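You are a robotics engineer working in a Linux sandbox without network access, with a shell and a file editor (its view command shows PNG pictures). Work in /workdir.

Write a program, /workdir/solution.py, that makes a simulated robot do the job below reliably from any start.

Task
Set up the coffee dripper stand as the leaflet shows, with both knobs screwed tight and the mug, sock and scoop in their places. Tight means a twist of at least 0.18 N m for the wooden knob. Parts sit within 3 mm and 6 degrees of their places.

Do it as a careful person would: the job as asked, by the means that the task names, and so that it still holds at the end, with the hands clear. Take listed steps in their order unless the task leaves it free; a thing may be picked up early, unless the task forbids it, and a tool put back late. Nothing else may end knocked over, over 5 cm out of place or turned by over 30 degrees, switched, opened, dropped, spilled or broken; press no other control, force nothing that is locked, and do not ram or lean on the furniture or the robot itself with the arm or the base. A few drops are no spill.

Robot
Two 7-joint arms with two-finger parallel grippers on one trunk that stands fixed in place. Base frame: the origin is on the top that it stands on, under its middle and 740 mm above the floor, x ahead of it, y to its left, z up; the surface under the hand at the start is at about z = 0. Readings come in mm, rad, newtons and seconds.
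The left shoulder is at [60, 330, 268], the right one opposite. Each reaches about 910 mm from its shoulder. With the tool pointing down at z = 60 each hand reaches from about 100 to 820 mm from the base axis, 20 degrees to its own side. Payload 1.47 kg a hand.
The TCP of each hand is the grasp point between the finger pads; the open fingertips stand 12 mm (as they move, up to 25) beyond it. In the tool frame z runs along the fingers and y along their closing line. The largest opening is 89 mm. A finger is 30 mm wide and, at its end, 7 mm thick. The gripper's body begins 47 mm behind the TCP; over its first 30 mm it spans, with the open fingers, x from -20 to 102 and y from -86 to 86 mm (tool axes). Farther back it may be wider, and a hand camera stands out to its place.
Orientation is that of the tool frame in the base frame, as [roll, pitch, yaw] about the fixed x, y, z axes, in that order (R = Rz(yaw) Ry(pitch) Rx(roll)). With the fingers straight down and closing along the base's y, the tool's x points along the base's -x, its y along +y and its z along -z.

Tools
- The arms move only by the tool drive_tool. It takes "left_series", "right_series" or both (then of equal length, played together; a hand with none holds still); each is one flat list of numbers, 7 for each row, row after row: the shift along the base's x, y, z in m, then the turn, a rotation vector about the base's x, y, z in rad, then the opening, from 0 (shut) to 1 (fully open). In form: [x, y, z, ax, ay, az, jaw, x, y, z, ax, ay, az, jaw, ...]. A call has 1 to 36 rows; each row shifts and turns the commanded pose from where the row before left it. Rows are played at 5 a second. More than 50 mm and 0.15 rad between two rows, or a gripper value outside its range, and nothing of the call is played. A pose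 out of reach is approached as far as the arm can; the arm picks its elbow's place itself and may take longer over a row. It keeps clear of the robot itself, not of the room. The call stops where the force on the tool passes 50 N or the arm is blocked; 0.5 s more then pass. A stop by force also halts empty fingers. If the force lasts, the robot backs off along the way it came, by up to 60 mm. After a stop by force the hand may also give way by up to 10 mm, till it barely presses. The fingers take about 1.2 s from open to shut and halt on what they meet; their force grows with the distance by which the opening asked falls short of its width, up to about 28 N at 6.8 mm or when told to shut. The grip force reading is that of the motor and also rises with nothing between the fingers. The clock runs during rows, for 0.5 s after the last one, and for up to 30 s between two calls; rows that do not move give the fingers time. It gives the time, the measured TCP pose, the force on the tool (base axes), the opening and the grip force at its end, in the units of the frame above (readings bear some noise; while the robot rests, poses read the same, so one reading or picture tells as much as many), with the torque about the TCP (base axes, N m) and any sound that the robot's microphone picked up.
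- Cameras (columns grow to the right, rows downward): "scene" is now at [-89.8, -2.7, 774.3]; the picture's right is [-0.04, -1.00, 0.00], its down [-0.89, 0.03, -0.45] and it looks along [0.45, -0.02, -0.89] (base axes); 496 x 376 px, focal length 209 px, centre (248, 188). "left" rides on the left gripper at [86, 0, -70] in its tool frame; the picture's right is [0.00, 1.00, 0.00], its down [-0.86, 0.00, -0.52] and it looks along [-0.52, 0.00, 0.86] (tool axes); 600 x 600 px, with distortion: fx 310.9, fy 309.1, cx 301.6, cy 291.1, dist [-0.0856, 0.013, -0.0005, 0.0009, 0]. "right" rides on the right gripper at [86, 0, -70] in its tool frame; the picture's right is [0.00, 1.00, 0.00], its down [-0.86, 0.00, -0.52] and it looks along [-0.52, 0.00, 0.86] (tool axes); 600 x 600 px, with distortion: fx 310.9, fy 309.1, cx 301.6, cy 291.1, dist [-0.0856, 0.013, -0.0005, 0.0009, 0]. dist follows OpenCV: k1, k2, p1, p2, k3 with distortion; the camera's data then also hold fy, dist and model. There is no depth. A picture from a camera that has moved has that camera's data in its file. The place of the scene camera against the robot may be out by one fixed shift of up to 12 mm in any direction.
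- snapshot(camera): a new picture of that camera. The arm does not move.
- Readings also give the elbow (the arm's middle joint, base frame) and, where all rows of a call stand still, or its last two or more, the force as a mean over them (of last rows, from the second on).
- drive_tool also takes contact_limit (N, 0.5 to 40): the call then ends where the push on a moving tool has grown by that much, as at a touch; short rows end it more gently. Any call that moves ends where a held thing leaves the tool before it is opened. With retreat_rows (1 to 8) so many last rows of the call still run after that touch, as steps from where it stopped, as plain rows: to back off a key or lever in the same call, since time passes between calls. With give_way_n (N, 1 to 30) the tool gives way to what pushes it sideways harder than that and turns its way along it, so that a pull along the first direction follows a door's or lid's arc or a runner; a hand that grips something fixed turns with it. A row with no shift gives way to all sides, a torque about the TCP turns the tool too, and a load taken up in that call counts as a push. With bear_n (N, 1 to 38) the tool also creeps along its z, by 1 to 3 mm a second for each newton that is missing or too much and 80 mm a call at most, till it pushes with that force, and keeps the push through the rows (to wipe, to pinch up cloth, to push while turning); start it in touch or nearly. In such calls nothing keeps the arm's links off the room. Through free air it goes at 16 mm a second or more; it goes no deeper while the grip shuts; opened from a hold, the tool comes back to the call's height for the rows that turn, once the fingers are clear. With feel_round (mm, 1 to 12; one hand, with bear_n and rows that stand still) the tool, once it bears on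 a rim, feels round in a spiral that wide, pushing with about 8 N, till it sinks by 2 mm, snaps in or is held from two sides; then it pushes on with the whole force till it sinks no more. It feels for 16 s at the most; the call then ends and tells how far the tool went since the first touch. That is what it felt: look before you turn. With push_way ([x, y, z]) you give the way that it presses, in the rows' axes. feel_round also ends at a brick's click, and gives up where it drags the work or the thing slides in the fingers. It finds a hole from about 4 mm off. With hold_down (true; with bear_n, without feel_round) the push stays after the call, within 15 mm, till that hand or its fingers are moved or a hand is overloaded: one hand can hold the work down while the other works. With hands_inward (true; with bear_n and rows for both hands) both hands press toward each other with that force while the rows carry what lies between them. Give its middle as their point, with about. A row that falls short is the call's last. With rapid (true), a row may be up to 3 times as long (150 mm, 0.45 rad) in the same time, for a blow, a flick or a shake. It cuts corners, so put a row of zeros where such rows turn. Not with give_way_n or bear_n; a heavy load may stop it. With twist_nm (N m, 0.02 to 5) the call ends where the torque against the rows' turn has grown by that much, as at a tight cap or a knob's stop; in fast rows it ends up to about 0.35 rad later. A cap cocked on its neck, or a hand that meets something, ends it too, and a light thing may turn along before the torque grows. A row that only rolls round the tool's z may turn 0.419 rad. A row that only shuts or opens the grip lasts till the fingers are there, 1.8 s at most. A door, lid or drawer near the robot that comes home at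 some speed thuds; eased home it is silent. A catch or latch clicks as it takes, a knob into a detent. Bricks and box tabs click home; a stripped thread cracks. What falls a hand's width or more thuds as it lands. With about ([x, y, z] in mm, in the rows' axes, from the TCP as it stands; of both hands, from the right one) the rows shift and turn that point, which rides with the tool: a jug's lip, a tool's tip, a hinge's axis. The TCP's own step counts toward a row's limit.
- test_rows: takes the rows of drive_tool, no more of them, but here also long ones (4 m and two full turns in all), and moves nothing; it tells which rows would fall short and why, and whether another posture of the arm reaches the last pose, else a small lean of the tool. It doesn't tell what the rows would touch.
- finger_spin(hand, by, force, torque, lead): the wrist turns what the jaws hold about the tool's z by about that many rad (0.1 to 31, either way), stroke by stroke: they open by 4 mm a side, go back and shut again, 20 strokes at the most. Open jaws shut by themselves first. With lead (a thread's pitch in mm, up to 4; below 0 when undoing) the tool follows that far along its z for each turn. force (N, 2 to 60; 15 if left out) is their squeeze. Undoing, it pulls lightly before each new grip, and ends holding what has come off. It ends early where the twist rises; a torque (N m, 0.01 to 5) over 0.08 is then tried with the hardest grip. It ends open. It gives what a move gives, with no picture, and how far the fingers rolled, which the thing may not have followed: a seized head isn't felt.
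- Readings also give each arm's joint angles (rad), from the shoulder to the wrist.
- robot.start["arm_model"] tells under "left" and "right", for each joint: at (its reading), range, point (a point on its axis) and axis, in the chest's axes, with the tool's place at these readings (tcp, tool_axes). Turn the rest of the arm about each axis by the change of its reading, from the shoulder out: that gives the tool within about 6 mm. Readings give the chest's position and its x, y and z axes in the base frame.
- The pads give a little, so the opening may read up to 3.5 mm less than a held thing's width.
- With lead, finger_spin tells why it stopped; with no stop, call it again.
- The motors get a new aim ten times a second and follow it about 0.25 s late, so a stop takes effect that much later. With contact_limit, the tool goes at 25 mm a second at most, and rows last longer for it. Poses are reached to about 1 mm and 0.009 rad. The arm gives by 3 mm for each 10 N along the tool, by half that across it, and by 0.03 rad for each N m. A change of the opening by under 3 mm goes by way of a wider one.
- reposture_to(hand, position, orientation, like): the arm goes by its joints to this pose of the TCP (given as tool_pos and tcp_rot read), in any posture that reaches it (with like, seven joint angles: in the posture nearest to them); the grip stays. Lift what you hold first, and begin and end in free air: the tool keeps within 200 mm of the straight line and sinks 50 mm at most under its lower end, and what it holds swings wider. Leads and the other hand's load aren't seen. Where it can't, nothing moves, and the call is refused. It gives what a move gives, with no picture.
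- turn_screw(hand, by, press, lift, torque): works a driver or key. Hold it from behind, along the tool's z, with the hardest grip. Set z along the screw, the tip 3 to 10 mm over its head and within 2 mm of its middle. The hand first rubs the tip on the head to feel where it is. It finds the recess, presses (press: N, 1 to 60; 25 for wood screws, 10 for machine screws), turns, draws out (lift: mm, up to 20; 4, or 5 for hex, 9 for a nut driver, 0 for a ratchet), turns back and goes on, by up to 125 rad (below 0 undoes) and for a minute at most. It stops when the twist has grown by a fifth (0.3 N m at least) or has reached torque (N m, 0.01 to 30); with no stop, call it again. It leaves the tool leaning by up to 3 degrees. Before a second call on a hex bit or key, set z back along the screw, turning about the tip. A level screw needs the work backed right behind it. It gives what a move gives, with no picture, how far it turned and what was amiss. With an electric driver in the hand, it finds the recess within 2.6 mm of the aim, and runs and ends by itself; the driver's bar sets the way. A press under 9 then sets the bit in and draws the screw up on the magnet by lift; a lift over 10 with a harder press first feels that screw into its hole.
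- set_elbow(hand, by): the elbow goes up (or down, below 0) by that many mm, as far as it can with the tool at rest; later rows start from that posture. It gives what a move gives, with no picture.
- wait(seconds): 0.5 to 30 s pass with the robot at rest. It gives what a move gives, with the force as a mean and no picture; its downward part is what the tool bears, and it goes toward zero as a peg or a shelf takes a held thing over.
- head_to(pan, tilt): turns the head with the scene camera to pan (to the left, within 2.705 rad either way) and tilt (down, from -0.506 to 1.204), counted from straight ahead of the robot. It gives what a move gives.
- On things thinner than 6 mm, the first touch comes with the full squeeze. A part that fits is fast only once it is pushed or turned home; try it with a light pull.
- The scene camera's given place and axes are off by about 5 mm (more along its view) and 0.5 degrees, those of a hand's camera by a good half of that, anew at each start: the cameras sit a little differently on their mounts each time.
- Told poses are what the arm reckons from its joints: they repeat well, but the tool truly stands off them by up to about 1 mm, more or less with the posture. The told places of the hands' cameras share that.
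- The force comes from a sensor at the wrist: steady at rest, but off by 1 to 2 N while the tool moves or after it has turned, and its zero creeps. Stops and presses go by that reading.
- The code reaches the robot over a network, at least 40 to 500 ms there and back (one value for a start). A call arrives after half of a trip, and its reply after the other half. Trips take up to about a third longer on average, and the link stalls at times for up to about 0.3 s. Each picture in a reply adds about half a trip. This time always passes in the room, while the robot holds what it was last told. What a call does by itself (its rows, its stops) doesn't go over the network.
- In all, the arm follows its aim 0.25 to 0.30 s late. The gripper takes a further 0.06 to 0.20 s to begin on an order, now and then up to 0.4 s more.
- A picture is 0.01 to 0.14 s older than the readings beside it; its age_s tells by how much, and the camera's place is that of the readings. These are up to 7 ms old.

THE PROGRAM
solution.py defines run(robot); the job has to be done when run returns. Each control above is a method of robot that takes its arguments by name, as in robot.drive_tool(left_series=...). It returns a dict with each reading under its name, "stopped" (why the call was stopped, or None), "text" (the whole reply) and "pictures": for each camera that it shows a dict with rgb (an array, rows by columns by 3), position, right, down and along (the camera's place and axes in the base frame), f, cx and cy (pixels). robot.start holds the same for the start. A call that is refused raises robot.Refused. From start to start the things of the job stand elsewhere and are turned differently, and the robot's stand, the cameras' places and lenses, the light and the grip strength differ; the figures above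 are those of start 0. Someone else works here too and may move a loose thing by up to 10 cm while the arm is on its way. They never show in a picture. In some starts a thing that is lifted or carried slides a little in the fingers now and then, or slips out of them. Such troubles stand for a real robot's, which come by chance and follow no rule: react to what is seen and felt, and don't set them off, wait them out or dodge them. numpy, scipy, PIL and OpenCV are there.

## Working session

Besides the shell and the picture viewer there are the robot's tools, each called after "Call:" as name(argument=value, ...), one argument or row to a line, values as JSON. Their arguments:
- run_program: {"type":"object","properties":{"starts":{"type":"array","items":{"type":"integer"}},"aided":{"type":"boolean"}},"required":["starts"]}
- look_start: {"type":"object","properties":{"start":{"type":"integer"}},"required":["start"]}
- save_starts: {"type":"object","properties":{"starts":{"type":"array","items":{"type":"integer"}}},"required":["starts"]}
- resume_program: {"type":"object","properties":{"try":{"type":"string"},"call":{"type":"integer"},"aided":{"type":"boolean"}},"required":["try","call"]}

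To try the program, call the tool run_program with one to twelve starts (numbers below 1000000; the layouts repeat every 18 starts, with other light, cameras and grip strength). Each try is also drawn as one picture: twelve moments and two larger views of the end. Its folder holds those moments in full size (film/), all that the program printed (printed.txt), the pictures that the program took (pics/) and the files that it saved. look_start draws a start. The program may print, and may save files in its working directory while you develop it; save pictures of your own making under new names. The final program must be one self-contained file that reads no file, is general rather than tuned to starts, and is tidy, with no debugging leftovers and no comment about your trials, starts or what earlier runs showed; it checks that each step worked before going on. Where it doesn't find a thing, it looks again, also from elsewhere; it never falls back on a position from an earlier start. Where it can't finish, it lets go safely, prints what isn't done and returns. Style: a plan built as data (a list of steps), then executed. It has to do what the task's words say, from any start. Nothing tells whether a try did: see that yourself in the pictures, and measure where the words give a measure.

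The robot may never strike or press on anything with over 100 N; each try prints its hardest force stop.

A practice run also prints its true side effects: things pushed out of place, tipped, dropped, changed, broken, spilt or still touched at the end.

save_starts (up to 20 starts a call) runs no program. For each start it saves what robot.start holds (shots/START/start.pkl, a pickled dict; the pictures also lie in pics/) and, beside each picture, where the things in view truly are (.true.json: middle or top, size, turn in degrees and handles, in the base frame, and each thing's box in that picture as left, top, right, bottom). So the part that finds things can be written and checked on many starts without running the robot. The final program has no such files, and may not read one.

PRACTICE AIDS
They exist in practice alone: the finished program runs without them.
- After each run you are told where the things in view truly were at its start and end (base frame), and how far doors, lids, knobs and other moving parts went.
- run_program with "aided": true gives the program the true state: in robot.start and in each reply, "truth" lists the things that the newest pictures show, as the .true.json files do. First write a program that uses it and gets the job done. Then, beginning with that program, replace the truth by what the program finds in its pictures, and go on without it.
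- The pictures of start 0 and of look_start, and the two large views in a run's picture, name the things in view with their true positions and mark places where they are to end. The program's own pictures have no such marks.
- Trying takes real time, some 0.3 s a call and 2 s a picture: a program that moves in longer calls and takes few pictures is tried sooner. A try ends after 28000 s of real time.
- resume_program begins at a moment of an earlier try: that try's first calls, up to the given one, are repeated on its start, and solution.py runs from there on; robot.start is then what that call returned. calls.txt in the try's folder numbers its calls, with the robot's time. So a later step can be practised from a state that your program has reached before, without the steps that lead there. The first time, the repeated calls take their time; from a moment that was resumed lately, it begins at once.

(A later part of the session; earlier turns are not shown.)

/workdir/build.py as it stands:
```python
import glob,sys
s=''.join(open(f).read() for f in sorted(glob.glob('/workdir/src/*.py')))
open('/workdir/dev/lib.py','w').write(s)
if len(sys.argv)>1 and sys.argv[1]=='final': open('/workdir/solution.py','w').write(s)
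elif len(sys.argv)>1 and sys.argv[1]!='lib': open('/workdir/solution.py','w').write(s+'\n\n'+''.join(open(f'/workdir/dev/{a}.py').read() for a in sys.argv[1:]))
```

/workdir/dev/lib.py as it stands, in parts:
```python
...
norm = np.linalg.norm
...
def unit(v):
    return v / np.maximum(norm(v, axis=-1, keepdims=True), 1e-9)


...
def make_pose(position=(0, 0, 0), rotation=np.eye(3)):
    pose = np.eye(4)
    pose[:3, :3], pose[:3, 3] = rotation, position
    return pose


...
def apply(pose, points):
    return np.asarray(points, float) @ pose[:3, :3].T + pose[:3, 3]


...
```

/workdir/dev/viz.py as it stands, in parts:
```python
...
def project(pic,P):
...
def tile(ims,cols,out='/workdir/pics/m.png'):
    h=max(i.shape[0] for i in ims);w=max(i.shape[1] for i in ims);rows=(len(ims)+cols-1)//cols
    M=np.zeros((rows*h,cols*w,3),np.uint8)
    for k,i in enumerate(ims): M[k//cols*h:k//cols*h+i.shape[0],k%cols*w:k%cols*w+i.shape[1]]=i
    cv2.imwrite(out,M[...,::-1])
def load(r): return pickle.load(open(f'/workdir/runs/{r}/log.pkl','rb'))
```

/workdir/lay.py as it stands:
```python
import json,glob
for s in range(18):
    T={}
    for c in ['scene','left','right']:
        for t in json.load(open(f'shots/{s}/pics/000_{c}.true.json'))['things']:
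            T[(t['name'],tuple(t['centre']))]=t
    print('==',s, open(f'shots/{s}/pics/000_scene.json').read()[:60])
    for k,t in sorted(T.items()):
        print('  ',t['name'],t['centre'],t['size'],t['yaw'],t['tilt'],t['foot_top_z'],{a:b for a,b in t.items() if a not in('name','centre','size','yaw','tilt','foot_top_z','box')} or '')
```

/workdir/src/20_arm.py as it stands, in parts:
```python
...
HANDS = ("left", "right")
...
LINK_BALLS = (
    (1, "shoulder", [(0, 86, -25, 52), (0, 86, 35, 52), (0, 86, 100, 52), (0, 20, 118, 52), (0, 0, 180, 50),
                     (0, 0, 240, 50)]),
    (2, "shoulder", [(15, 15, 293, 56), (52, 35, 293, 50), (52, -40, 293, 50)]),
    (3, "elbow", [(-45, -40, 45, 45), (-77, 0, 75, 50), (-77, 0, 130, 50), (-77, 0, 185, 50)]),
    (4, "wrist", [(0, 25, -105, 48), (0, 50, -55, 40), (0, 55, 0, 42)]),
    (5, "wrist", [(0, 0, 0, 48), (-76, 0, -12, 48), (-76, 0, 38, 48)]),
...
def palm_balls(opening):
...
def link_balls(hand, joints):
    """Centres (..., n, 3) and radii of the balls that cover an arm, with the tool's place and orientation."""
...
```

```bash
cd /workdir; python3 lay.py; ls pics runs/*/
```

```text
== 0 {"position": [-89.8, -2.7, 774.3], "right": [-0.0374, -0.999
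   clay beaker [64.0, -106.0, 46.0] [69.0, 69.0, 92.0] 45.0 0 [0.0, 92.0] 
   coffee scoop [558.0, 120.0, 9.0] [34.0, 20.0, 111.0] -17.0 86 [-5.0, 22.0] 
   cotton coffee sock [380.0, 66.0, 15.0] [74.0, 132.0, 96.0] 176.0 72 [-54.0, 85.0] 
   dripper base [194.0, 159.0, 11.0] [190.0, 130.0, 22.0] 143.0 0 [0.0, 22.0] 
   dripper post [182.0, -102.0, 10.0] [20.0, 20.0, 222.0] 45.0 90 [0.0, 20.0] 
   dripper post [214.0, -31.0, 10.0] [20.0, 20.0, 222.0] 48.0 90 [0.0, 20.0] 
   dripper top [347.0, 319.0, 7.0] [176.0, 92.0, 14.0] -146.0 0 [0.0, 14.0] 
   enamel mug [204.0, -267.0, 33.0] [81.0, 57.0, 66.0] -47.0 0 [0.0, 66.0] 
   leaflet [282.0, 536.0, 133.0] [420.0, 193.0, 265.0] 47.0 0 [0.0, 265.0] 
   scoop block [679.0, 283.0, 13.0] [60.0, 60.0, 26.0] 45.0 0 [0.0, 26.0] 
   wooden knob [401.0, 215.0, 13.0] [28.0, 28.0, 25.0] -40.0 0 [0.0, 25.0] 
   wooden knob [460.0, -106.0, 13.0] [28.0, 28.0, 25.0] -75.0 0 [0.0, 25.0] 
== 1 {"position": [-95.3, 11.6, 770.7], "right": [0.1762, -0.9844
   coffee scoop [536.0, 105.0, 9.0] [34.0, 20.0, 111.0] -71.0 86 [-5.0, 22.0] 
   cotton coffee sock [43.0, -150.0, 60.0] [74.0, 132.0, 96.0] 64.0 0 [12.0, 108.0] 
   dripper base [221.0, 163.0, 11.0] [190.0, 130.0, 22.0] -123.0 0 [0.0, 22.0] 
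   dripper post [128.0, -25.0, 10.0] [20.0, 20.0, 222.0] 43.0 90 [0.0, 20.0] 
   dripper post [291.0, -104.0, 10.0] [20.0, 20.0, 222.0] 38.0 90 [0.0, 20.0] 
   dripper top [520.0, 336.0, 7.0] [176.0, 92.0, 14.0] -8.0 0 [0.0, 14.0] 
   enamel mug [407.0, 27.0, 33.0] [81.0, 57.0, 66.0] 112.0 0 [0.0, 66.0] 
   leaflet [347.0, 572.0, 133.0] [420.0, 193.0, 265.0] 40.0 0 [0.0, 265.0] 
   scoop block [679.0, 283.0, 13.0] [60.0, 60.0, 26.0] 45.0 0 [0.0, 26.0] 
   wooden knob [255.0, 11.0, 13.0] [28.0, 28.0, 25.0] -35.0 0 [0.0, 25.0] 
   wooden knob [490.0, -5.0, 13.0] [28.0, 28.0, 25.0] -128.0 0 [0.0, 25.0] 
== 2 {"position": [-90.7, -2.7, 773.6], "right": [-0.0383, -0.999
   clay beaker [85.0, -95.0, 46.0] [69.0, 69.0, 92.0] 52.0 0 [0.0, 92.0] 
   coffee scoop [545.0, 7.0, 9.0] [34.0, 20.0, 111.0] -126.0 86 [-5.0, 22.0] 
   cotton coffee sock [106.0, -116.0, 60.0] [74.0, 132.0, 96.0] 44.0 0 [12.0, 108.0] 
   dripper base [260.0, 119.0, 11.0] [190.0, 130.0, 22.0] -124.0 0 [0.0, 22.0] 
   dripper post [201.0, -102.0, 10.0] [20.0, 20.0, 222.0] 42.0 90 [0.0, 20.0] 
   dripper post [223.0, -49.0, 10.0] [20.0, 20.0, 222.0] 47.0 90 [0.0, 20.0] 
   dripper top [522.0, 300.0, 7.0] [176.0, 92.0, 14.0] 49.0 0 [0.0, 14.0] 
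   enamel mug [183.0, -286.0, 33.0] [81.0, 57.0, 66.0] 125.0 0 [0.0, 66.0] 
   wooden knob [299.0, -55.0, 13.0] [28.0, 28.0, 25.0] 36.0 0 [0.0, 25.0] 
   wooden knob [435.0, -6.0, 13.0] [28.0, 28.0, 25.0] -106.0 0 [0.0, 25.0] 
== 3 {"position": [-91.5, -3.9, 773.0], "right": [-0.0572, -0.998
   coffee scoop [350.0, 222.0, 9.0] [34.0, 20.0, 111.0] -64.0 86 [-5.0, 22.0] 
   cotton coffee sock [173.0, 175.0, 15.0] [74.0, 132.0, 96.0] -157.0 72 [-54.0, 85.0] 
   dripper base [431.0, 90.0, 11.0] [190.0, 130.0, 22.0] 42.0 0 [0.0, 22.0] 
   dripper post [186.0, -7.0, 10.0] [20.0, 20.0, 222.0] 51.0 90 [0.0, 20.0] 
   dripper post [338.0, -72.0, 10.0] [20.0, 20.0, 222.0] 39.0 90 [0.0, 20.0] 
   dripper top [528.0, 318.0, 7.0] [176.0, 92.0, 14.0] 19.0 0 [0.0, 14.0] 
   enamel mug [197.0, -315.0, 33.0] [81.0, 57.0, 66.0] -94.0 0 [0.0, 66.0] 
   leaflet [324.0, 508.0, 133.0] [420.0, 193.0, 265.0] 60.0 0 [0.0, 265.0] 
   scoop block [679.0, 283.0, 13.0] [60.0, 60.0, 26.0] 45.0 0 [0.0, 26.0] 
   wooden knob [609.0, 217.0, 13.0] [28.0, 28.0, 25.0] -122.0 0 [0.0, 25.0] 
   wooden knob [765.0, 324.0, 13.0] [28.0, 28.0, 25.0] -60.0 0 [0.0, 25.0] 
== 4 {"position": [-89.7, -1.7, 774.4], "right": [-0.0241, -0.999
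   clay beaker [86.0, -104.0, 46.0] [69.0, 69.0, 92.0] 60.0 0 [0.0, 92.0] 
   coffee scoop [608.0, 186.0, 9.0] [34.0, 20.0, 111.0] 25.0 86 [-5.0, 22.0] 
   cotton coffee sock [97.0, -175.0, 53.0] [74.0, 132.0, 96.0] -35.0 10 [-6.0, 112.0] 
   dripper base [347.0, 152.0, 11.0] [190.0, 130.0, 22.0] -126.0 0 [0.0, 22.0] 
   dripper post [254.0, -128.0, 10.0] [20.0, 20.0, 222.0] 59.0 90 [0.0, 20.0] 
   dripper post [285.0, -27.0, 10.0] [20.0, 20.0, 222.0] 33.0 90 [0.0, 20.0] 
   dripper top [479.0, 350.0, 7.0] [176.0, 92.0, 14.0] -53.0 0 [0.0, 14.0] 
   enamel mug [436.0, -53.0, 33.0] [81.0, 57.0, 66.0] -51.0 0 [0.0, 66.0] 
   leaflet [373.0, 555.0, 133.0] [420.0, 193.0, 265.0] 41.0 0 [0.0, 265.0] 
   scoop block [679.0, 283.0, 13.0] [60.0, 60.0, 26.0] 45.0 0 [0.0, 26.0] 
   wooden knob [577.0, 111.0, 13.0] [28.0, 28.0, 25.0] -82.0 0 [0.0, 25.0] 
   wooden knob [603.0, 48.0, 13.0] [28.0, 28.0, 25.0] -119.0 0 [0.0, 25.0] 
== 5 {"position": [-95.4, -3.8, 770.0], "right": [-0.0593, -0.998
   coffee scoop [725.0, 314.0, 9.0] [34.0, 20.0, 111.0] -7.0 86 [-5.0, 22.0] 
   cotton coffee sock [-13.0, -171.0, 60.0] [74.0, 132.0, 96.0] -2.0 0 [12.0, 108.0] 
   dripper base [189.0, 184.0, 11.0] [190.0, 130.0, 22.0] 144.0 0 [0.0, 22.0] 
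   dripper post [140.0, -119.0, 10.0] [20.0, 20.0, 222.0] 45.0 90 [0.0, 20.0] 
   dripper post [161.0, -39.0, 10.0] [20.0, 20.0, 222.0] 57.0 90 [0.0, 20.0] 
   dripper top [464.0, 101.0, 7.0] [176.0, 92.0, 14.0] 57.0 0 [0.0, 14.0] 
   enamel mug [267.0, 8.0, 33.0] [81.0, 57.0, 66.0] -65.0 0 [0.0, 66.0] 
   leaflet [373.0, 477.0, 133.0] [420.0, 193.0, 265.0] 27.0 0 [0.0, 265.0] 
   scoop block [608.0, 283.0, 13.0] [60.0, 60.0, 26.0] 45.0 0 [0.0, 26.0] 
   wooden knob [546.0, 345.0, 13.0] [28.0, 28.0, 25.0] 98.0 0 [0.0, 25.0] 
   wooden knob [604.0, 180.0, 13.0] [28.0, 28.0, 25.0] 81.0 0 [0.0, 25.0] 
== 6 {"position": [-92.6, 0.6, 772.0], "right": [0.0098, -1.0, 0.
   coffee scoop [752.0, 321.0, 9.0] [34.0, 20.0, 111.0] -132.0 86 [-5.0, 22.0] 
   cotton coffee sock [71.0, 97.0, 15.0] [74.0, 132.0, 96.0] -123.0 72 [-54.0, 85.0] 
   dripper base [334.0, 93.0, 11.0] [190.0, 130.0, 22.0] 41.0 0 [0.0, 22.0] 
   dripper post [203.0, -112.0, 10.0] [20.0, 20.0, 222.0] 47.0 90 [0.0, 20.0] 
   dripper post [288.0, -93.0, 10.0] [20.0, 20.0, 222.0] 36.0 90 [0.0, 20.0] 
   dripper top [600.0, 346.0, 7.0] [176.0, 92.0, 14.0] -139.0 0 [0.0, 14.0] 
   enamel mug [200.0, -222.0, 33.0] [81.0, 57.0, 66.0] -142.0 0 [0.0, 66.0] 
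   leaflet [330.0, 557.0, 133.0] [420.0, 193.0, 265.0] 36.0 0 [0.0, 265.0] 
   scoop block [679.0, 283.0, 13.0] [60.0, 60.0, 26.0] 45.0 0 [0.0, 26.0] 
   wooden knob [281.0, 210.0, 13.0] [28.0, 28.0, 25.0] -2.0 0 [0.0, 25.0] 
   wooden knob [537.0, 72.0, 13.0] [28.0, 28.0, 25.0] -14.0 0 [0.0, 25.0] 
== 7 {"position": [-91.3, -5.1, 773.2], "right": [-0.0743, -0.997
   coffee scoop [576.0, 296.0, 9.0] [34.0, 20.0, 111.0] 65.0 86 [-5.0, 22.0] 
   cotton coffee sock [122.0, -154.0, 60.0] [74.0, 132.0, 96.0] 41.0 0 [12.0, 108.0] 
   dripper base [216.0, 179.0, 11.0] [190.0, 130.0, 22.0] 150.0 0 [0.0, 22.0] 
   dripper post [189.0, -91.0, 10.0] [20.0, 20.0, 222.0] 48.0 90 [0.0, 20.0] 
   dripper post [225.0, -48.0, 10.0] [20.0, 20.0, 222.0] 47.0 90 [0.0, 20.0] 
   dripper top [473.0, 236.0, 7.0] [176.0, 92.0, 14.0] -46.0 0 [0.0, 14.0] 
   enamel mug [418.0, 26.0, 33.0] [81.0, 57.0, 66.0] -89.0 0 [0.0, 66.0] 
   leaflet [391.0, 498.0, 133.0] [420.0, 193.0, 265.0] 56.0 0 [0.0, 265.0] 
   scoop block [679.0, 283.0, 13.0] [60.0, 60.0, 26.0] 45.0 0 [0.0, 26.0] 
   wooden knob [406.0, 163.0, 13.0] [28.0, 28.0, 25.0] -165.0 0 [0.0, 25.0] 
   wooden knob [622.0, 198.0, 13.0] [28.0, 28.0, 25.0] -31.0 0 [0.0, 25.0] 
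== 8 {"position": [-101.0, 9.8, 766.6], "right": [0.163, -0.9866,
   coffee scoop [520.0, 403.0, 9.0] [34.0, 20.0, 111.0] 13.0 86 [-5.0, 22.0] 
   cotton coffee sock [-37.0, -139.0, 60.0] [74.0, 132.0, 96.0] 73.0 0 [12.0, 108.0] 
   dripper base [268.0, 51.0, 11.0] [190.0, 130.0, 22.0] 117.0 0 [0.0, 22.0] 
   dripper post [139.0, -118.0, 10.0] [20.0, 20.0, 222.0] 49.0 90 [0.0, 20.0] 
   dripper post [205.0, -87.0, 10.0] [20.0, 20.0, 222.0] 54.0 90 [0.0, 20.0] 
   dripper top [410.0, 343.0, 7.0] [176.0, 92.0, 14.0] 137.0 0 [0.0, 14.0] 
   enamel mug [108.0, -205.0, 33.0] [81.0, 57.0, 66.0] 159.0 0 [0.0, 66.0] 
   leaflet [292.0, 571.0, 133.0] [420.0, 193.0, 265.0] 43.0 0 [0.0, 265.0] 
   scoop block [608.0, 283.0, 13.0] [60.0, 60.0, 26.0] 45.0 0 [0.0, 26.0] 
   wooden knob [440.0, 167.0, 13.0] [28.0, 28.0, 25.0] -81.0 0 [0.0, 25.0] 
   wooden knob [502.0, 195.0, 13.0] [28.0, 28.0, 25.0] 53.0 0 [0.0, 25.0] 
== 9 {"position": [-89.0, 3.4, 775.1], "right": [0.048, -0.9988, 
   clay beaker [80.0, -100.0, 46.0] [69.0, 69.0, 92.0] 7.0 0 [0.0, 92.0] 
   coffee scoop [746.0, 316.0, 8.0] [34.0, 20.0, 111.0] -3.0 86 [-5.0, 22.0] 
   cotton coffee sock [80.0, -129.0, 60.0] [74.0, 132.0, 96.0] -1.0 0 [12.0, 108.0] 
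   dripper base [376.0, 59.0, 11.0] [190.0, 130.0, 22.0] -160.0 0 [0.0, 22.0] 
   dripper post [151.0, -41.0, 10.0] [20.0, 20.0, 222.0] 38.0 90 [0.0, 20.0] 
   dripper post [199.0, 8.0, 10.0] [20.0, 20.0, 222.0] 44.0 90 [0.0, 20.0] 
   dripper top [459.0, 276.0, 7.0] [176.0, 92.0, 14.0] 147.0 0 [0.0, 14.0] 
   enamel mug [335.0, -204.0, 33.0] [81.0, 57.0, 66.0] 51.0 0 [0.0, 66.0] 
   leaflet [354.0, 568.0, 133.0] [420.0, 193.0, 265.0] 34.0 0 [0.0, 265.0] 
   scoop block [698.0, 251.0, 13.0] [60.0, 60.0, 26.0] 40.0 0 [0.0, 26.0] 
   wooden knob [551.0, 43.0, 13.0] [28.0, 28.0, 25.0] 53.0 0 [0.0, 25.0] 
   wooden knob [574.0, 396.0, 13.0] [28.0, 28.0, 25.0] 25.0 0 [0.0, 25.0] 
== 10 {"position": [-95.8, -3.5, 769.6], "right": [-0.0543, -0.998
   clay beaker [64.0, -106.0, 46.0] [69.0, 69.0, 92.0] 45.0 0 [0.0, 92.0] 
   coffee scoop [587.0, 166.0, 9.0] [34.0, 20.0, 111.0] 91.0 86 [-5.0, 22.0] 
   cotton coffee sock [-40.0, -162.0, 15.0] [74.0, 132.0, 96.0] -132.0 72 [-54.0, 85.0] 
   dripper base [384.0, -11.0, 11.0] [190.0, 130.0, 22.0] -14.0 0 [0.0, 22.0] 
   dripper post [196.0, -19.0, 10.0] [20.0, 20.0, 222.0] 49.0 90 [0.0, 20.0] 
   dripper post [212.0, -143.0, 10.0] [20.0, 20.0, 222.0] 44.0 90 [0.0, 20.0] 
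   dripper top [514.0, 297.0, 7.0] [176.0, 92.0, 14.0] -136.0 0 [0.0, 14.0] 
   enamel mug [217.0, -238.0, 33.0] [81.0, 57.0, 66.0] -56.0 0 [0.0, 66.0] 
   leaflet [418.0, 528.0, 133.0] [420.0, 193.0, 265.0] 45.0 0 [0.0, 265.0] 
   wooden knob [520.0, 59.0, 13.0] [28.0, 28.0, 25.0] 106.0 0 [0.0, 25.0] 
   wooden knob [796.0, 253.0, 13.0] [28.0, 28.0, 25.0] -40.0 0 [0.0, 25.0] 
== 11 {"position": [-83.2, 0.8, 780.5], "right": [0.0107, -0.9999,
   clay beaker [64.0, -106.0, 46.0] [69.0, 69.0, 92.0] 45.0 0 [0.0, 92.0] 
   coffee scoop [568.0, 213.0, 9.0] [34.0, 20.0, 111.0] 106.0 86 [-5.0, 22.0] 
   cotton coffee sock [266.0, 125.0, 15.0] [74.0, 132.0, 96.0] -138.0 72 [-54.0, 85.0] 
   dripper base [462.0, 27.0, 11.0] [190.0, 130.0, 22.0] 56.0 0 [0.0, 22.0] 
   dripper post [252.0, -141.0, 10.0] [20.0, 20.0, 222.0] 45.0 90 [0.0, 20.0] 
   dripper post [336.0, -92.0, 10.0] [20.0, 20.0, 222.0] 46.0 90 [0.0, 20.0] 
   dripper top [477.0, 299.0, 7.0] [176.0, 92.0, 14.0] 37.0 0 [0.0, 14.0] 
   enamel mug [208.0, -233.0, 33.0] [81.0, 57.0, 66.0] 10.0 0 [0.0, 66.0] 
   leaflet [366.0, 549.0, 133.0] [420.0, 193.0, 265.0] 56.0 0 [0.0, 265.0] 
   scoop block [679.0, 283.0, 13.0] [60.0, 60.0, 26.0] 45.0 0 [0.0, 26.0] 
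   wooden knob [634.0, 123.0, 13.0] [28.0, 28.0, 25.0] -21.0 0 [0.0, 25.0] 
   wooden knob [709.0, 144.0, 13.0] [28.0, 28.0, 25.0] 50.0 0 [0.0, 25.0] 
== 12 {"position": [-95.3, 19.6, 772.2], "right": [0.289, -0.9573,
   coffee scoop [370.0, 240.0, 9.0] [34.0, 20.0, 111.0] 77.0 86 [-5.0, 22.0] 
   cotton coffee sock [152.0, -175.0, 60.0] [74.0, 132.0, 96.0] 97.0 0 [12.0, 108.0] 
   dripper base [176.0, 154.0, 11.0] [190.0, 130.0, 22.0] 57.0 0 [0.0, 22.0] 
   dripper post [186.0, -66.0, 10.0] [20.0, 20.0, 222.0] 89.0 90 [0.0, 20.0] 
   dripper post [254.0, -18.0, 10.0] [20.0, 20.0, 222.0] 94.0 90 [0.0, 20.0] 
   dripper top [169.0, 434.0, 7.0] [176.0, 92.0, 14.0] -180.0 0 [0.0, 14.0] 
   enamel mug [390.0, -164.0, 33.0] [81.0, 57.0, 66.0] 5.0 0 [0.0, 66.0] 
   scoop block [330.0, 530.0, 13.0] [60.0, 60.0, 26.0] 90.0 0 [0.0, 26.0] 
   wooden knob [330.0, 316.0, 13.0] [28.0, 28.0, 25.0] 10.0 0 [0.0, 25.0] 
   wooden knob [406.0, 471.0, 13.0] [28.0, 28.0, 25.0] -100.0 0 [0.0, 25.0] 
== 13 {"position": [-89.6, -7.0, 774.7], "right": [-0.099, -0.9951
   clay beaker [54.0, -96.0, 46.0] [69.0, 69.0, 92.0] 54.0 0 [0.0, 92.0] 
   coffee scoop [416.0, 283.0, 9.0] [34.0, 20.0, 111.0] -135.0 86 [-5.0, 22.0] 
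   cotton coffee sock [75.0, -116.0, 60.0] [74.0, 132.0, 96.0] 46.0 0 [12.0, 108.0] 
   dripper base [351.0, 65.0, 11.0] [190.0, 130.0, 22.0] -46.0 0 [0.0, 22.0] 
   dripper post [212.0, 4.0, 10.0] [20.0, 20.0, 222.0] 42.0 90 [0.0, 20.0] 
   dripper post [232.0, -129.0, 10.0] [20.0, 20.0, 222.0] 65.0 90 [0.0, 20.0] 
   dripper top [565.0, 247.0, 7.0] [176.0, 92.0, 14.0] -39.0 0 [0.0, 14.0] 
   enamel mug [168.0, -241.0, 33.0] [81.0, 57.0, 66.0] -65.0 0 [0.0, 66.0] 
   leaflet [386.0, 549.0, 133.0] [420.0, 193.0, 265.0] 45.0 0 [0.0, 265.0] 
   scoop block [679.0, 283.0, 13.0] [60.0, 60.0, 26.0] 45.0 0 [0.0, 26.0] 
   wooden knob [715.0, 166.0, 13.0] [28.0, 28.0, 25.0] 43.0 0 [0.0, 25.0] 
   wooden knob [783.0, 330.0, 13.0] [28.0, 28.0, 25.0] -71.0 0 [0.0, 25.0] 
== 14 {"position": [-100.8, 21.5, 768.7], "right": [0.3408, -0.940
   coffee scoop [3.0, 526.0, 9.0] [34.0, 20.0, 111.0] -100.0 86 [-5.0, 22.0] 
   cotton coffee sock [246.0, -205.0, 60.0] [74.0, 132.0, 96.0] 124.0 0 [12.0, 108.0] 
   dripper base [186.0, 206.0, 11.0] [190.0, 130.0, 22.0] 119.0 0 [0.0, 22.0] 
   dripper post [287.0, -32.0, 10.0] [20.0, 20.0, 222.0] 140.0 90 [0.0, 20.0] 
   dripper post [292.0, 62.0, 10.0] [20.0, 20.0, 222.0] 132.0 90 [0.0, 20.0] 
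   dripper top [-112.0, 349.0, 7.0] [176.0, 92.0, 14.0] -32.0 0 [0.0, 14.0] 
   enamel mug [527.0, -57.0, 33.0] [81.0, 57.0, 66.0] 155.0 0 [0.0, 66.0] 
   wooden knob [-74.0, 208.0, 13.0] [28.0, 28.0, 25.0] -40.0 0 [0.0, 25.0] 
   wooden knob [-5.0, 209.0, 13.0] [28.0, 28.0, 25.0] 52.0 0 [0.0, 25.0] 
== 15 {"position": [-98.2, 20.0, 770.1], "right": [0.3081, -0.9514
   clay beaker [389.0, -219.0, 46.0] [69.0, 69.0, 92.0] 135.0 0 [0.0, 92.0] 
   coffee scoop [207.0, 278.0, 9.0] [34.0, 20.0, 111.0] -144.0 86 [-5.0, 22.0] 
   cotton coffee sock [559.0, -156.0, 15.0] [74.0, 132.0, 96.0] 103.0 72 [-54.0, 85.0] 
   dripper base [140.0, 102.0, 11.0] [190.0, 130.0, 22.0] 95.0 0 [0.0, 22.0] 
   dripper post [244.0, -39.0, 10.0] [20.0, 20.0, 222.0] 143.0 90 [0.0, 20.0] 
   dripper post [388.0, -57.0, 10.0] [20.0, 20.0, 222.0] 131.0 90 [0.0, 20.0] 
   dripper top [-110.0, 227.0, 7.0] [176.0, 92.0, 14.0] 68.0 0 [0.0, 14.0] 
   enamel mug [456.0, 102.0, 33.0] [81.0, 57.0, 66.0] -52.0 0 [0.0, 66.0] 
   wooden knob [295.0, 222.0, 13.0] [28.0, 28.0, 25.0] -115.0 0 [0.0, 25.0] 
== 16 {"position": [-89.7, -0.8, 774.4], "right": [-0.012, -0.9999
   clay beaker [122.0, -150.0, 46.0] [69.0, 69.0, 92.0] 25.0 0 [0.0, 92.0] 
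   coffee scoop [607.0, 226.0, 9.0] [34.0, 20.0, 111.0] 15.0 86 [-5.0, 22.0] 
   cotton coffee sock [130.0, -178.0, 60.0] [74.0, 132.0, 96.0] 17.0 0 [12.0, 108.0] 
   dripper base [250.0, 139.0, 11.0] [190.0, 130.0, 22.0] -11.0 0 [0.0, 22.0] 
   dripper post [157.0, -64.0, 10.0] [20.0, 20.0, 222.0] 49.0 90 [0.0, 20.0] 
   dripper post [231.0, -47.0, 10.0] [20.0, 20.0, 222.0] 41.0 90 [0.0, 20.0] 
   dripper top [524.0, 274.0, 7.0] [176.0, 92.0, 14.0] 131.0 0 [0.0, 14.0] 
   enamel mug [197.0, -310.0, 33.0] [81.0, 57.0, 66.0] 133.0 0 [0.0, 66.0] 
   leaflet [369.0, 519.0, 133.0] [420.0, 193.0, 265.0] 41.0 0 [0.0, 265.0] 
   scoop block [679.0, 283.0, 13.0] [60.0, 60.0, 26.0] 45.0 0 [0.0, 26.0] 
   wooden knob [388.0, 22.0, 13.0] [28.0, 28.0, 25.0] -7.0 0 [0.0, 25.0] 
   wooden knob [613.0, 123.0, 13.0] [28.0, 28.0, 25.0] 48.0 0 [0.0, 25.0] 
== 17 {"position": [-82.6, -17.3, 783.1], "right": [-0.2187, -0.97
   coffee scoop [675.0, 441.0, 9.0] [34.0, 20.0, 111.0] -149.0 86 [-5.0, 22.0] 
   cotton coffee sock [146.0, -255.0, 15.0] [74.0, 132.0, 96.0] -97.0 72 [-54.0, 85.0] 
   dripper base [341.0, 126.0, 11.0] [190.0, 130.0, 22.0] 171.0 0 [0.0, 22.0] 
   dripper post [162.0, 46.0, 10.0] [20.0, 20.0, 222.0] 54.0 90 [0.0, 20.0] 
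   dripper post [230.0, -140.0, 10.0] [20.0, 20.0, 222.0] 38.0 90 [0.0, 20.0] 
   dripper top [574.0, 218.0, 7.0] [176.0, 92.0, 14.0] 150.0 0 [0.0, 14.0] 
   enamel mug [420.0, -112.0, 33.0] [81.0, 57.0, 66.0] 86.0 0 [0.0, 66.0] 
   leaflet [293.0, 558.0, 133.0] [420.0, 193.0, 265.0] 46.0 0 [0.0, 265.0] 
   scoop block [679.0, 283.0, 13.0] [60.0, 60.0, 26.0] 45.0 0 [0.0, 26.0] 
   wooden knob [475.0, 36.0, 13.0] [28.0, 28.0, 25.0] -52.0 0 [0.0, 25.0] 
   wooden knob [571.0, 41.0, 13.0] [28.0, 28.0, 25.0] 135.0 0 [0.0, 25.0] 
pics:
leaf0.png
leaf1.png
leaf2.png
m.png
m0.png
m1.png
m2.png

runs/002_start0/:
calls.txt
film
film.png
pics
printed.txt
solution.py

runs/003_start0/:
calls.txt
film
film.png
log.pkl
pics
printed.txt
solution.py

runs/004_start0/:
calls.txt
film
film.png
log.pkl
pics
printed.txt
solution.py

runs/005_start18/:
calls.txt
film
film.png
log.pkl
pics
printed.txt
solution.py

runs/006_start18/:
calls.txt
film
film.png
log.pkl
pics
printed.txt
solution.py

runs/007_start11/:
calls.txt
film
film.png
log.pkl
pics
printed.txt
solution.py

runs/008_start11/:
calls.txt
film
film.png
log.pkl
pics
printed.txt
solution.py
```

```bash
cd /workdir; cat > /tmp/a.py <<'E'
import sys; sys.path.insert(0,'/workdir/dev')
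from viz import *
ims=[pickle.load(open(f'/workdir/shots/{s}/start.pkl','rb'))['pictures']['scene']['rgb'] for s in range(18)]
tile(ims[:12],4)
E
python3 /tmp/a.py
```

```text
(no output)
```

View /workdir/pics/m.png

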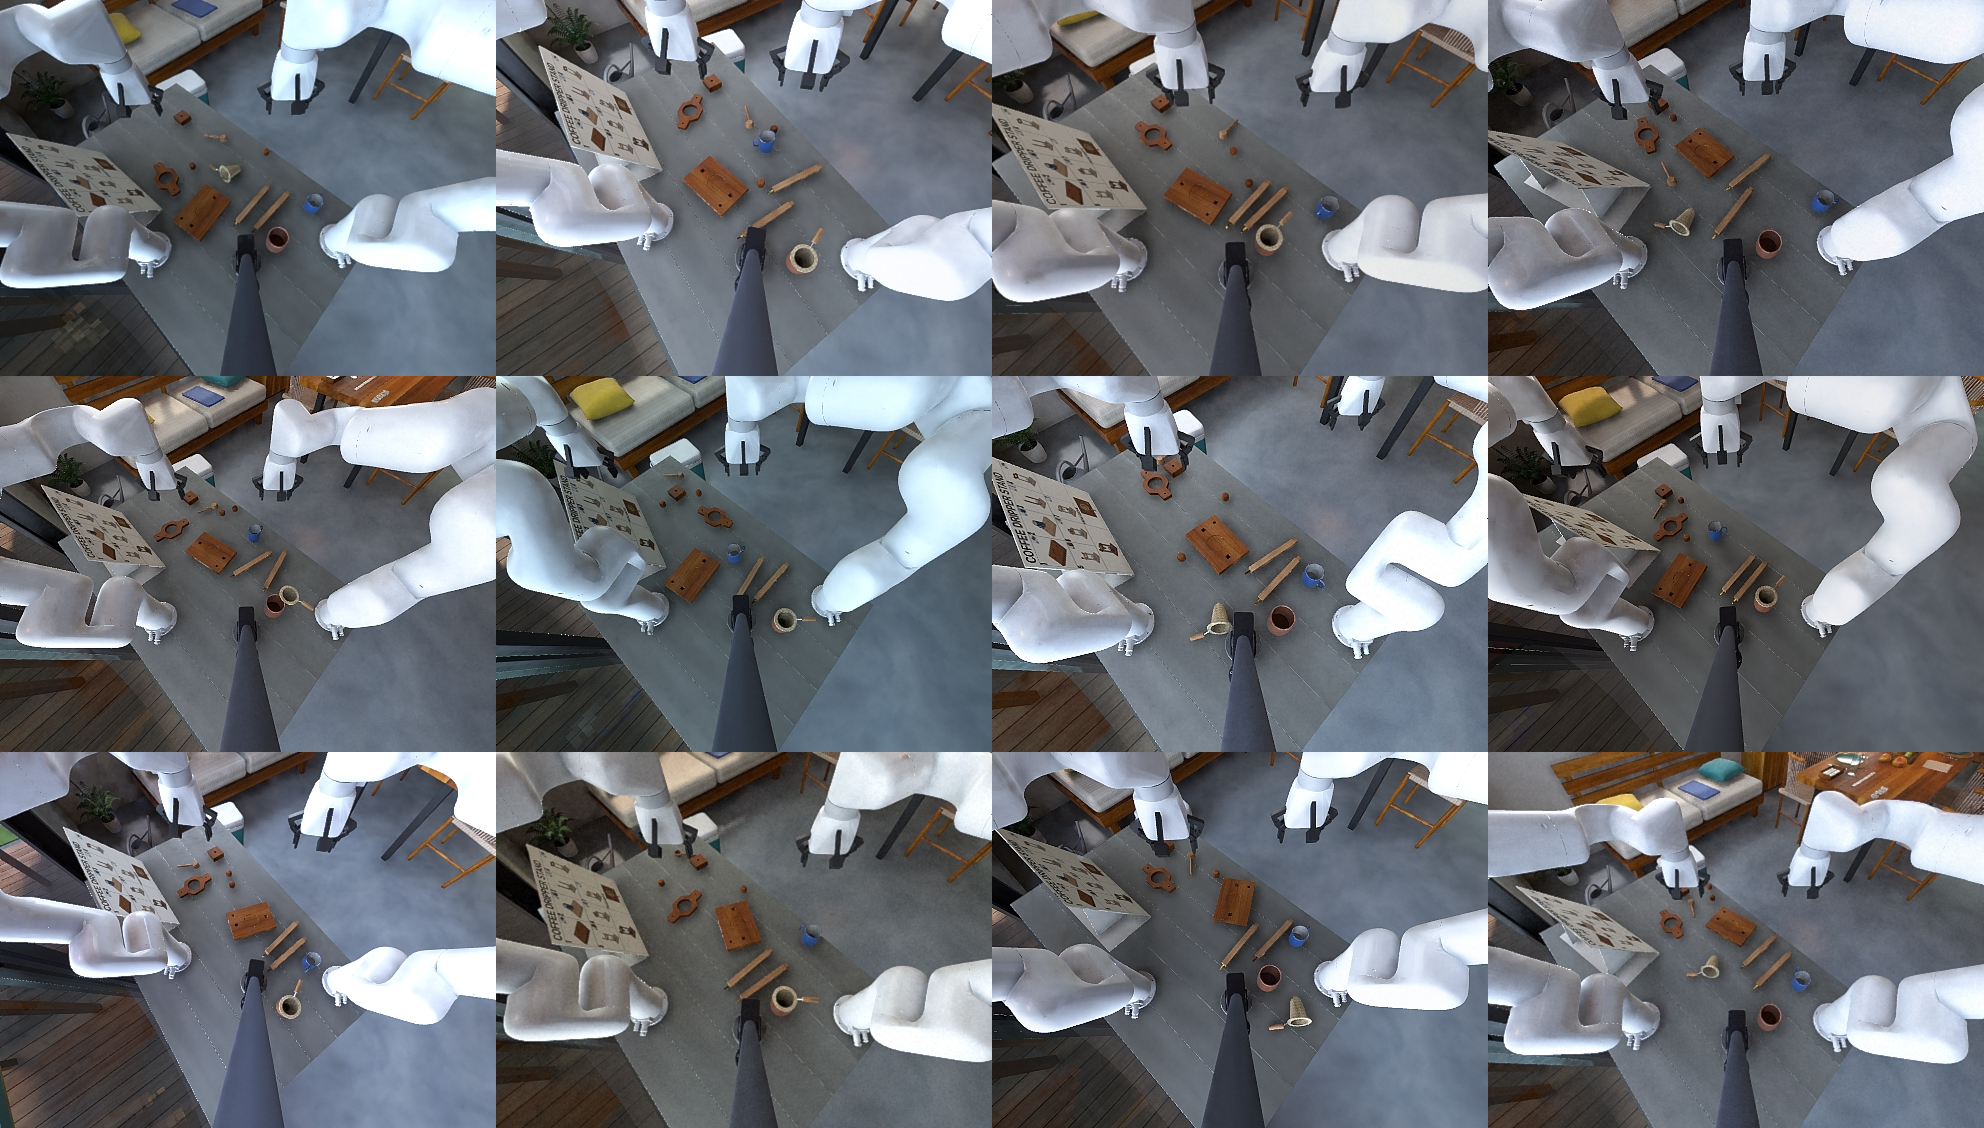

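```bash
cd /workdir; cat > /tmp/a.py <<'E'
import sys; sys.path.insert(0,'/workdir/dev')
from viz import *
ims=[pickle.load(open(f'/workdir/shots/{s}/start.pkl','rb'))['pictures']['scene']['rgb'] for s in range(18)]
tile(ims[12:],3)
E
python3 /tmp/a.py
```

```text
(no output)
```

View /workdir/pics/m.png

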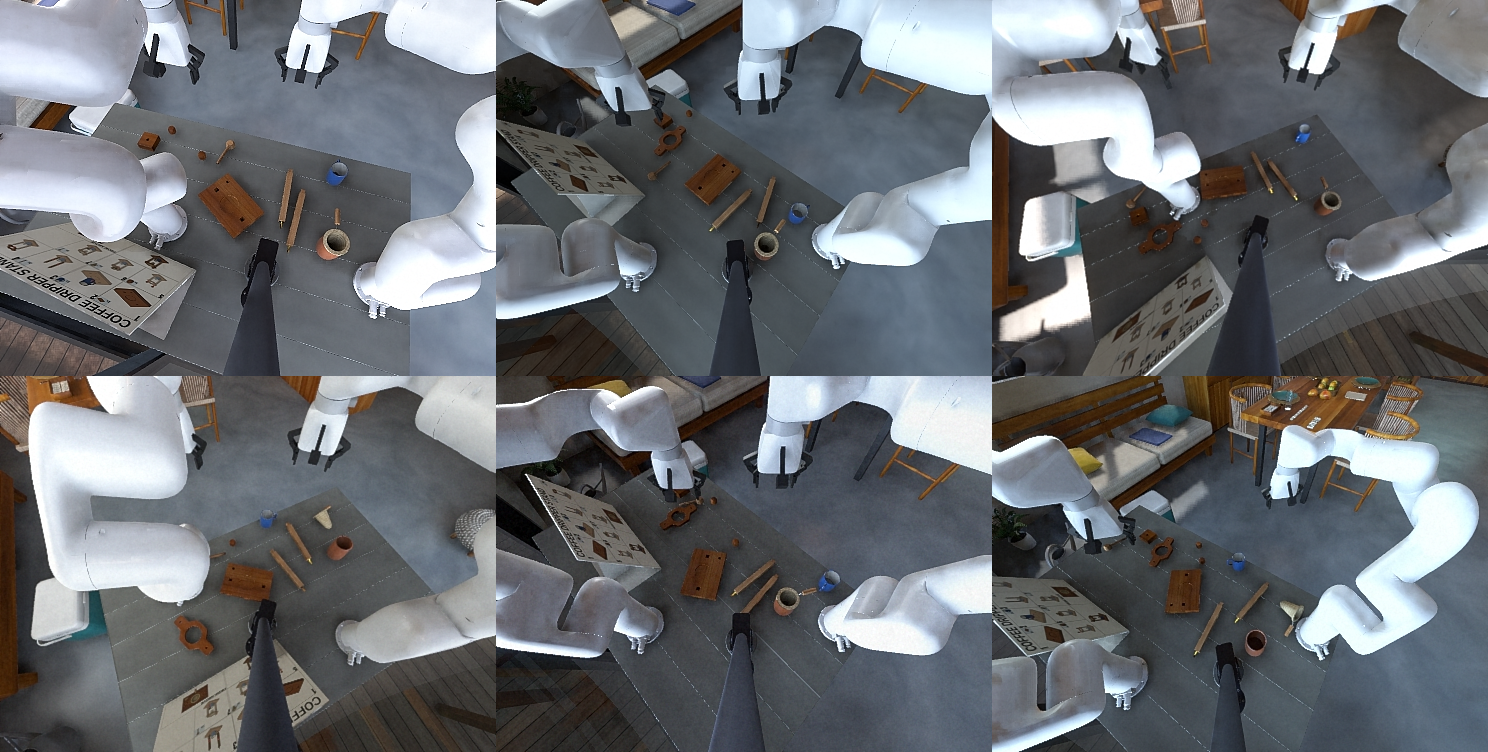

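View /workdir/pics/leaf0.png

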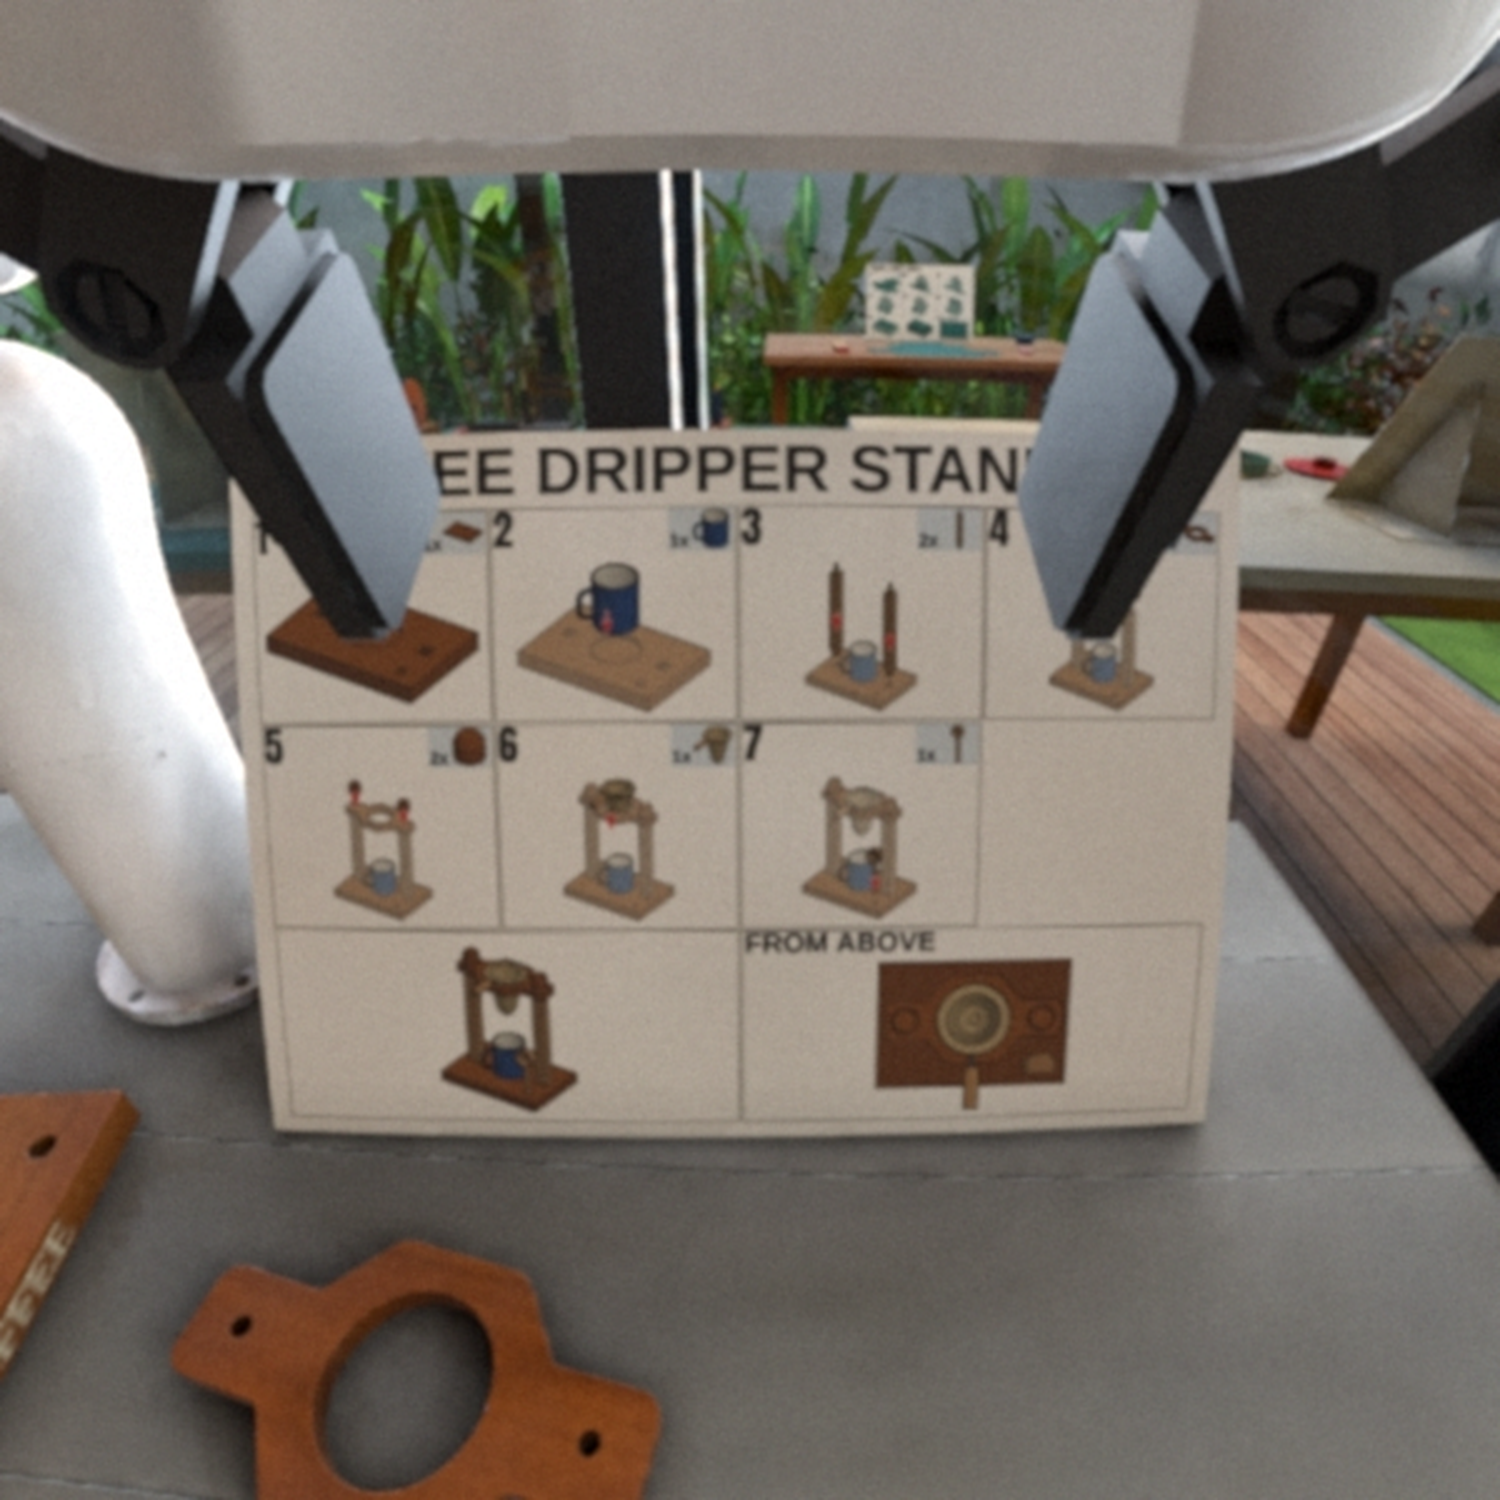

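```bash
cd /workdir; python3 - <<'E'
s=open('src/20_arm.py').read()
s=s.replace("""    (3, "elbow", [(-45, -40, 45, 45), (-77, 0, 75, 50), (-77, 0, 130, 50), (-77, 0, 185, 50)]),
    (4, "wrist", [(0, 25, -105, 48), (0, 50, -55, 40), (0, 55, 0, 42)]),""","""    (3, "elbow", [(-45, -40, 45, 45), (-77, 0, 75, 50), (-77, 0, 130, 50), (-77, 0, 185, 50)]),
    (4, "wrist", [(0, -25, -105, 48), (0, -50, -55, 40), (0, -55, 0, 42)]),""")
open('src/20_arm.py','w').write(s)
E
python3 build.py
cat > dev/ovl.py <<'E'
import sys; sys.path.insert(0,'/workdir/dev')
from viz import *
from lib import *
def draw(pic,st,scale=1):
    im=cv2.resize(pic['rgb'],None,fx=scale,fy=scale).copy()
    for h in HANDS:
        q=np.array(st[h+'_joint angles'])
        c,r,p,R=link_balls(h,q)
        pb=palm_balls(st[h+'_opening'])
        cols=[]
        for k,(j,o,b) in enumerate(LINK_BALLS): cols+=[[(255,0,0),(0,200,0),(0,0,255),(255,160,0),(255,0,255)][k]]*len(b)
        c=np.r_[c,apply(make_pose(p,R),pb[:,:3])]; r=np.r_[r,pb[:,3]]; cols+=[(0,200,200)]*len(pb)
        for cc,rr,col in zip(c,r,cols):
            d=cc-pic['position']; n=norm(d)
            if n<rr*1.1: continue
            u=d/n; a=unit(np.cross(u,[.3,.2,1])); b=np.cross(u,a); t=np.linspace(0,6.283,40)[:,None]
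            P=cc-u*rr*rr/n+rr*np.sqrt(1-(rr/n)**2)*(np.cos(t)*a+np.sin(t)*b)
            uv=project(pic,P)
            if (uv<-5000).any(): continue
            cv2.polylines(im,[np.int32(uv*scale)],True,col,1,cv2.LINE_AA)
    return im
if __name__=='__main__':
    ims=[]
    for s in map(int,sys.argv[1:]):
        st=pickle.load(open(f'/workdir/shots/{s}/start.pkl','rb'))
        pic={k:(np.array(v) if k in('position','right','down','along') else v) for k,v in st['pictures']['scene'].items()}
        ims.append(draw(pic,st,2))
    tile(ims,2)
E
python3 dev/ovl.py 17 4 11 15
```

```text
(no output)
```

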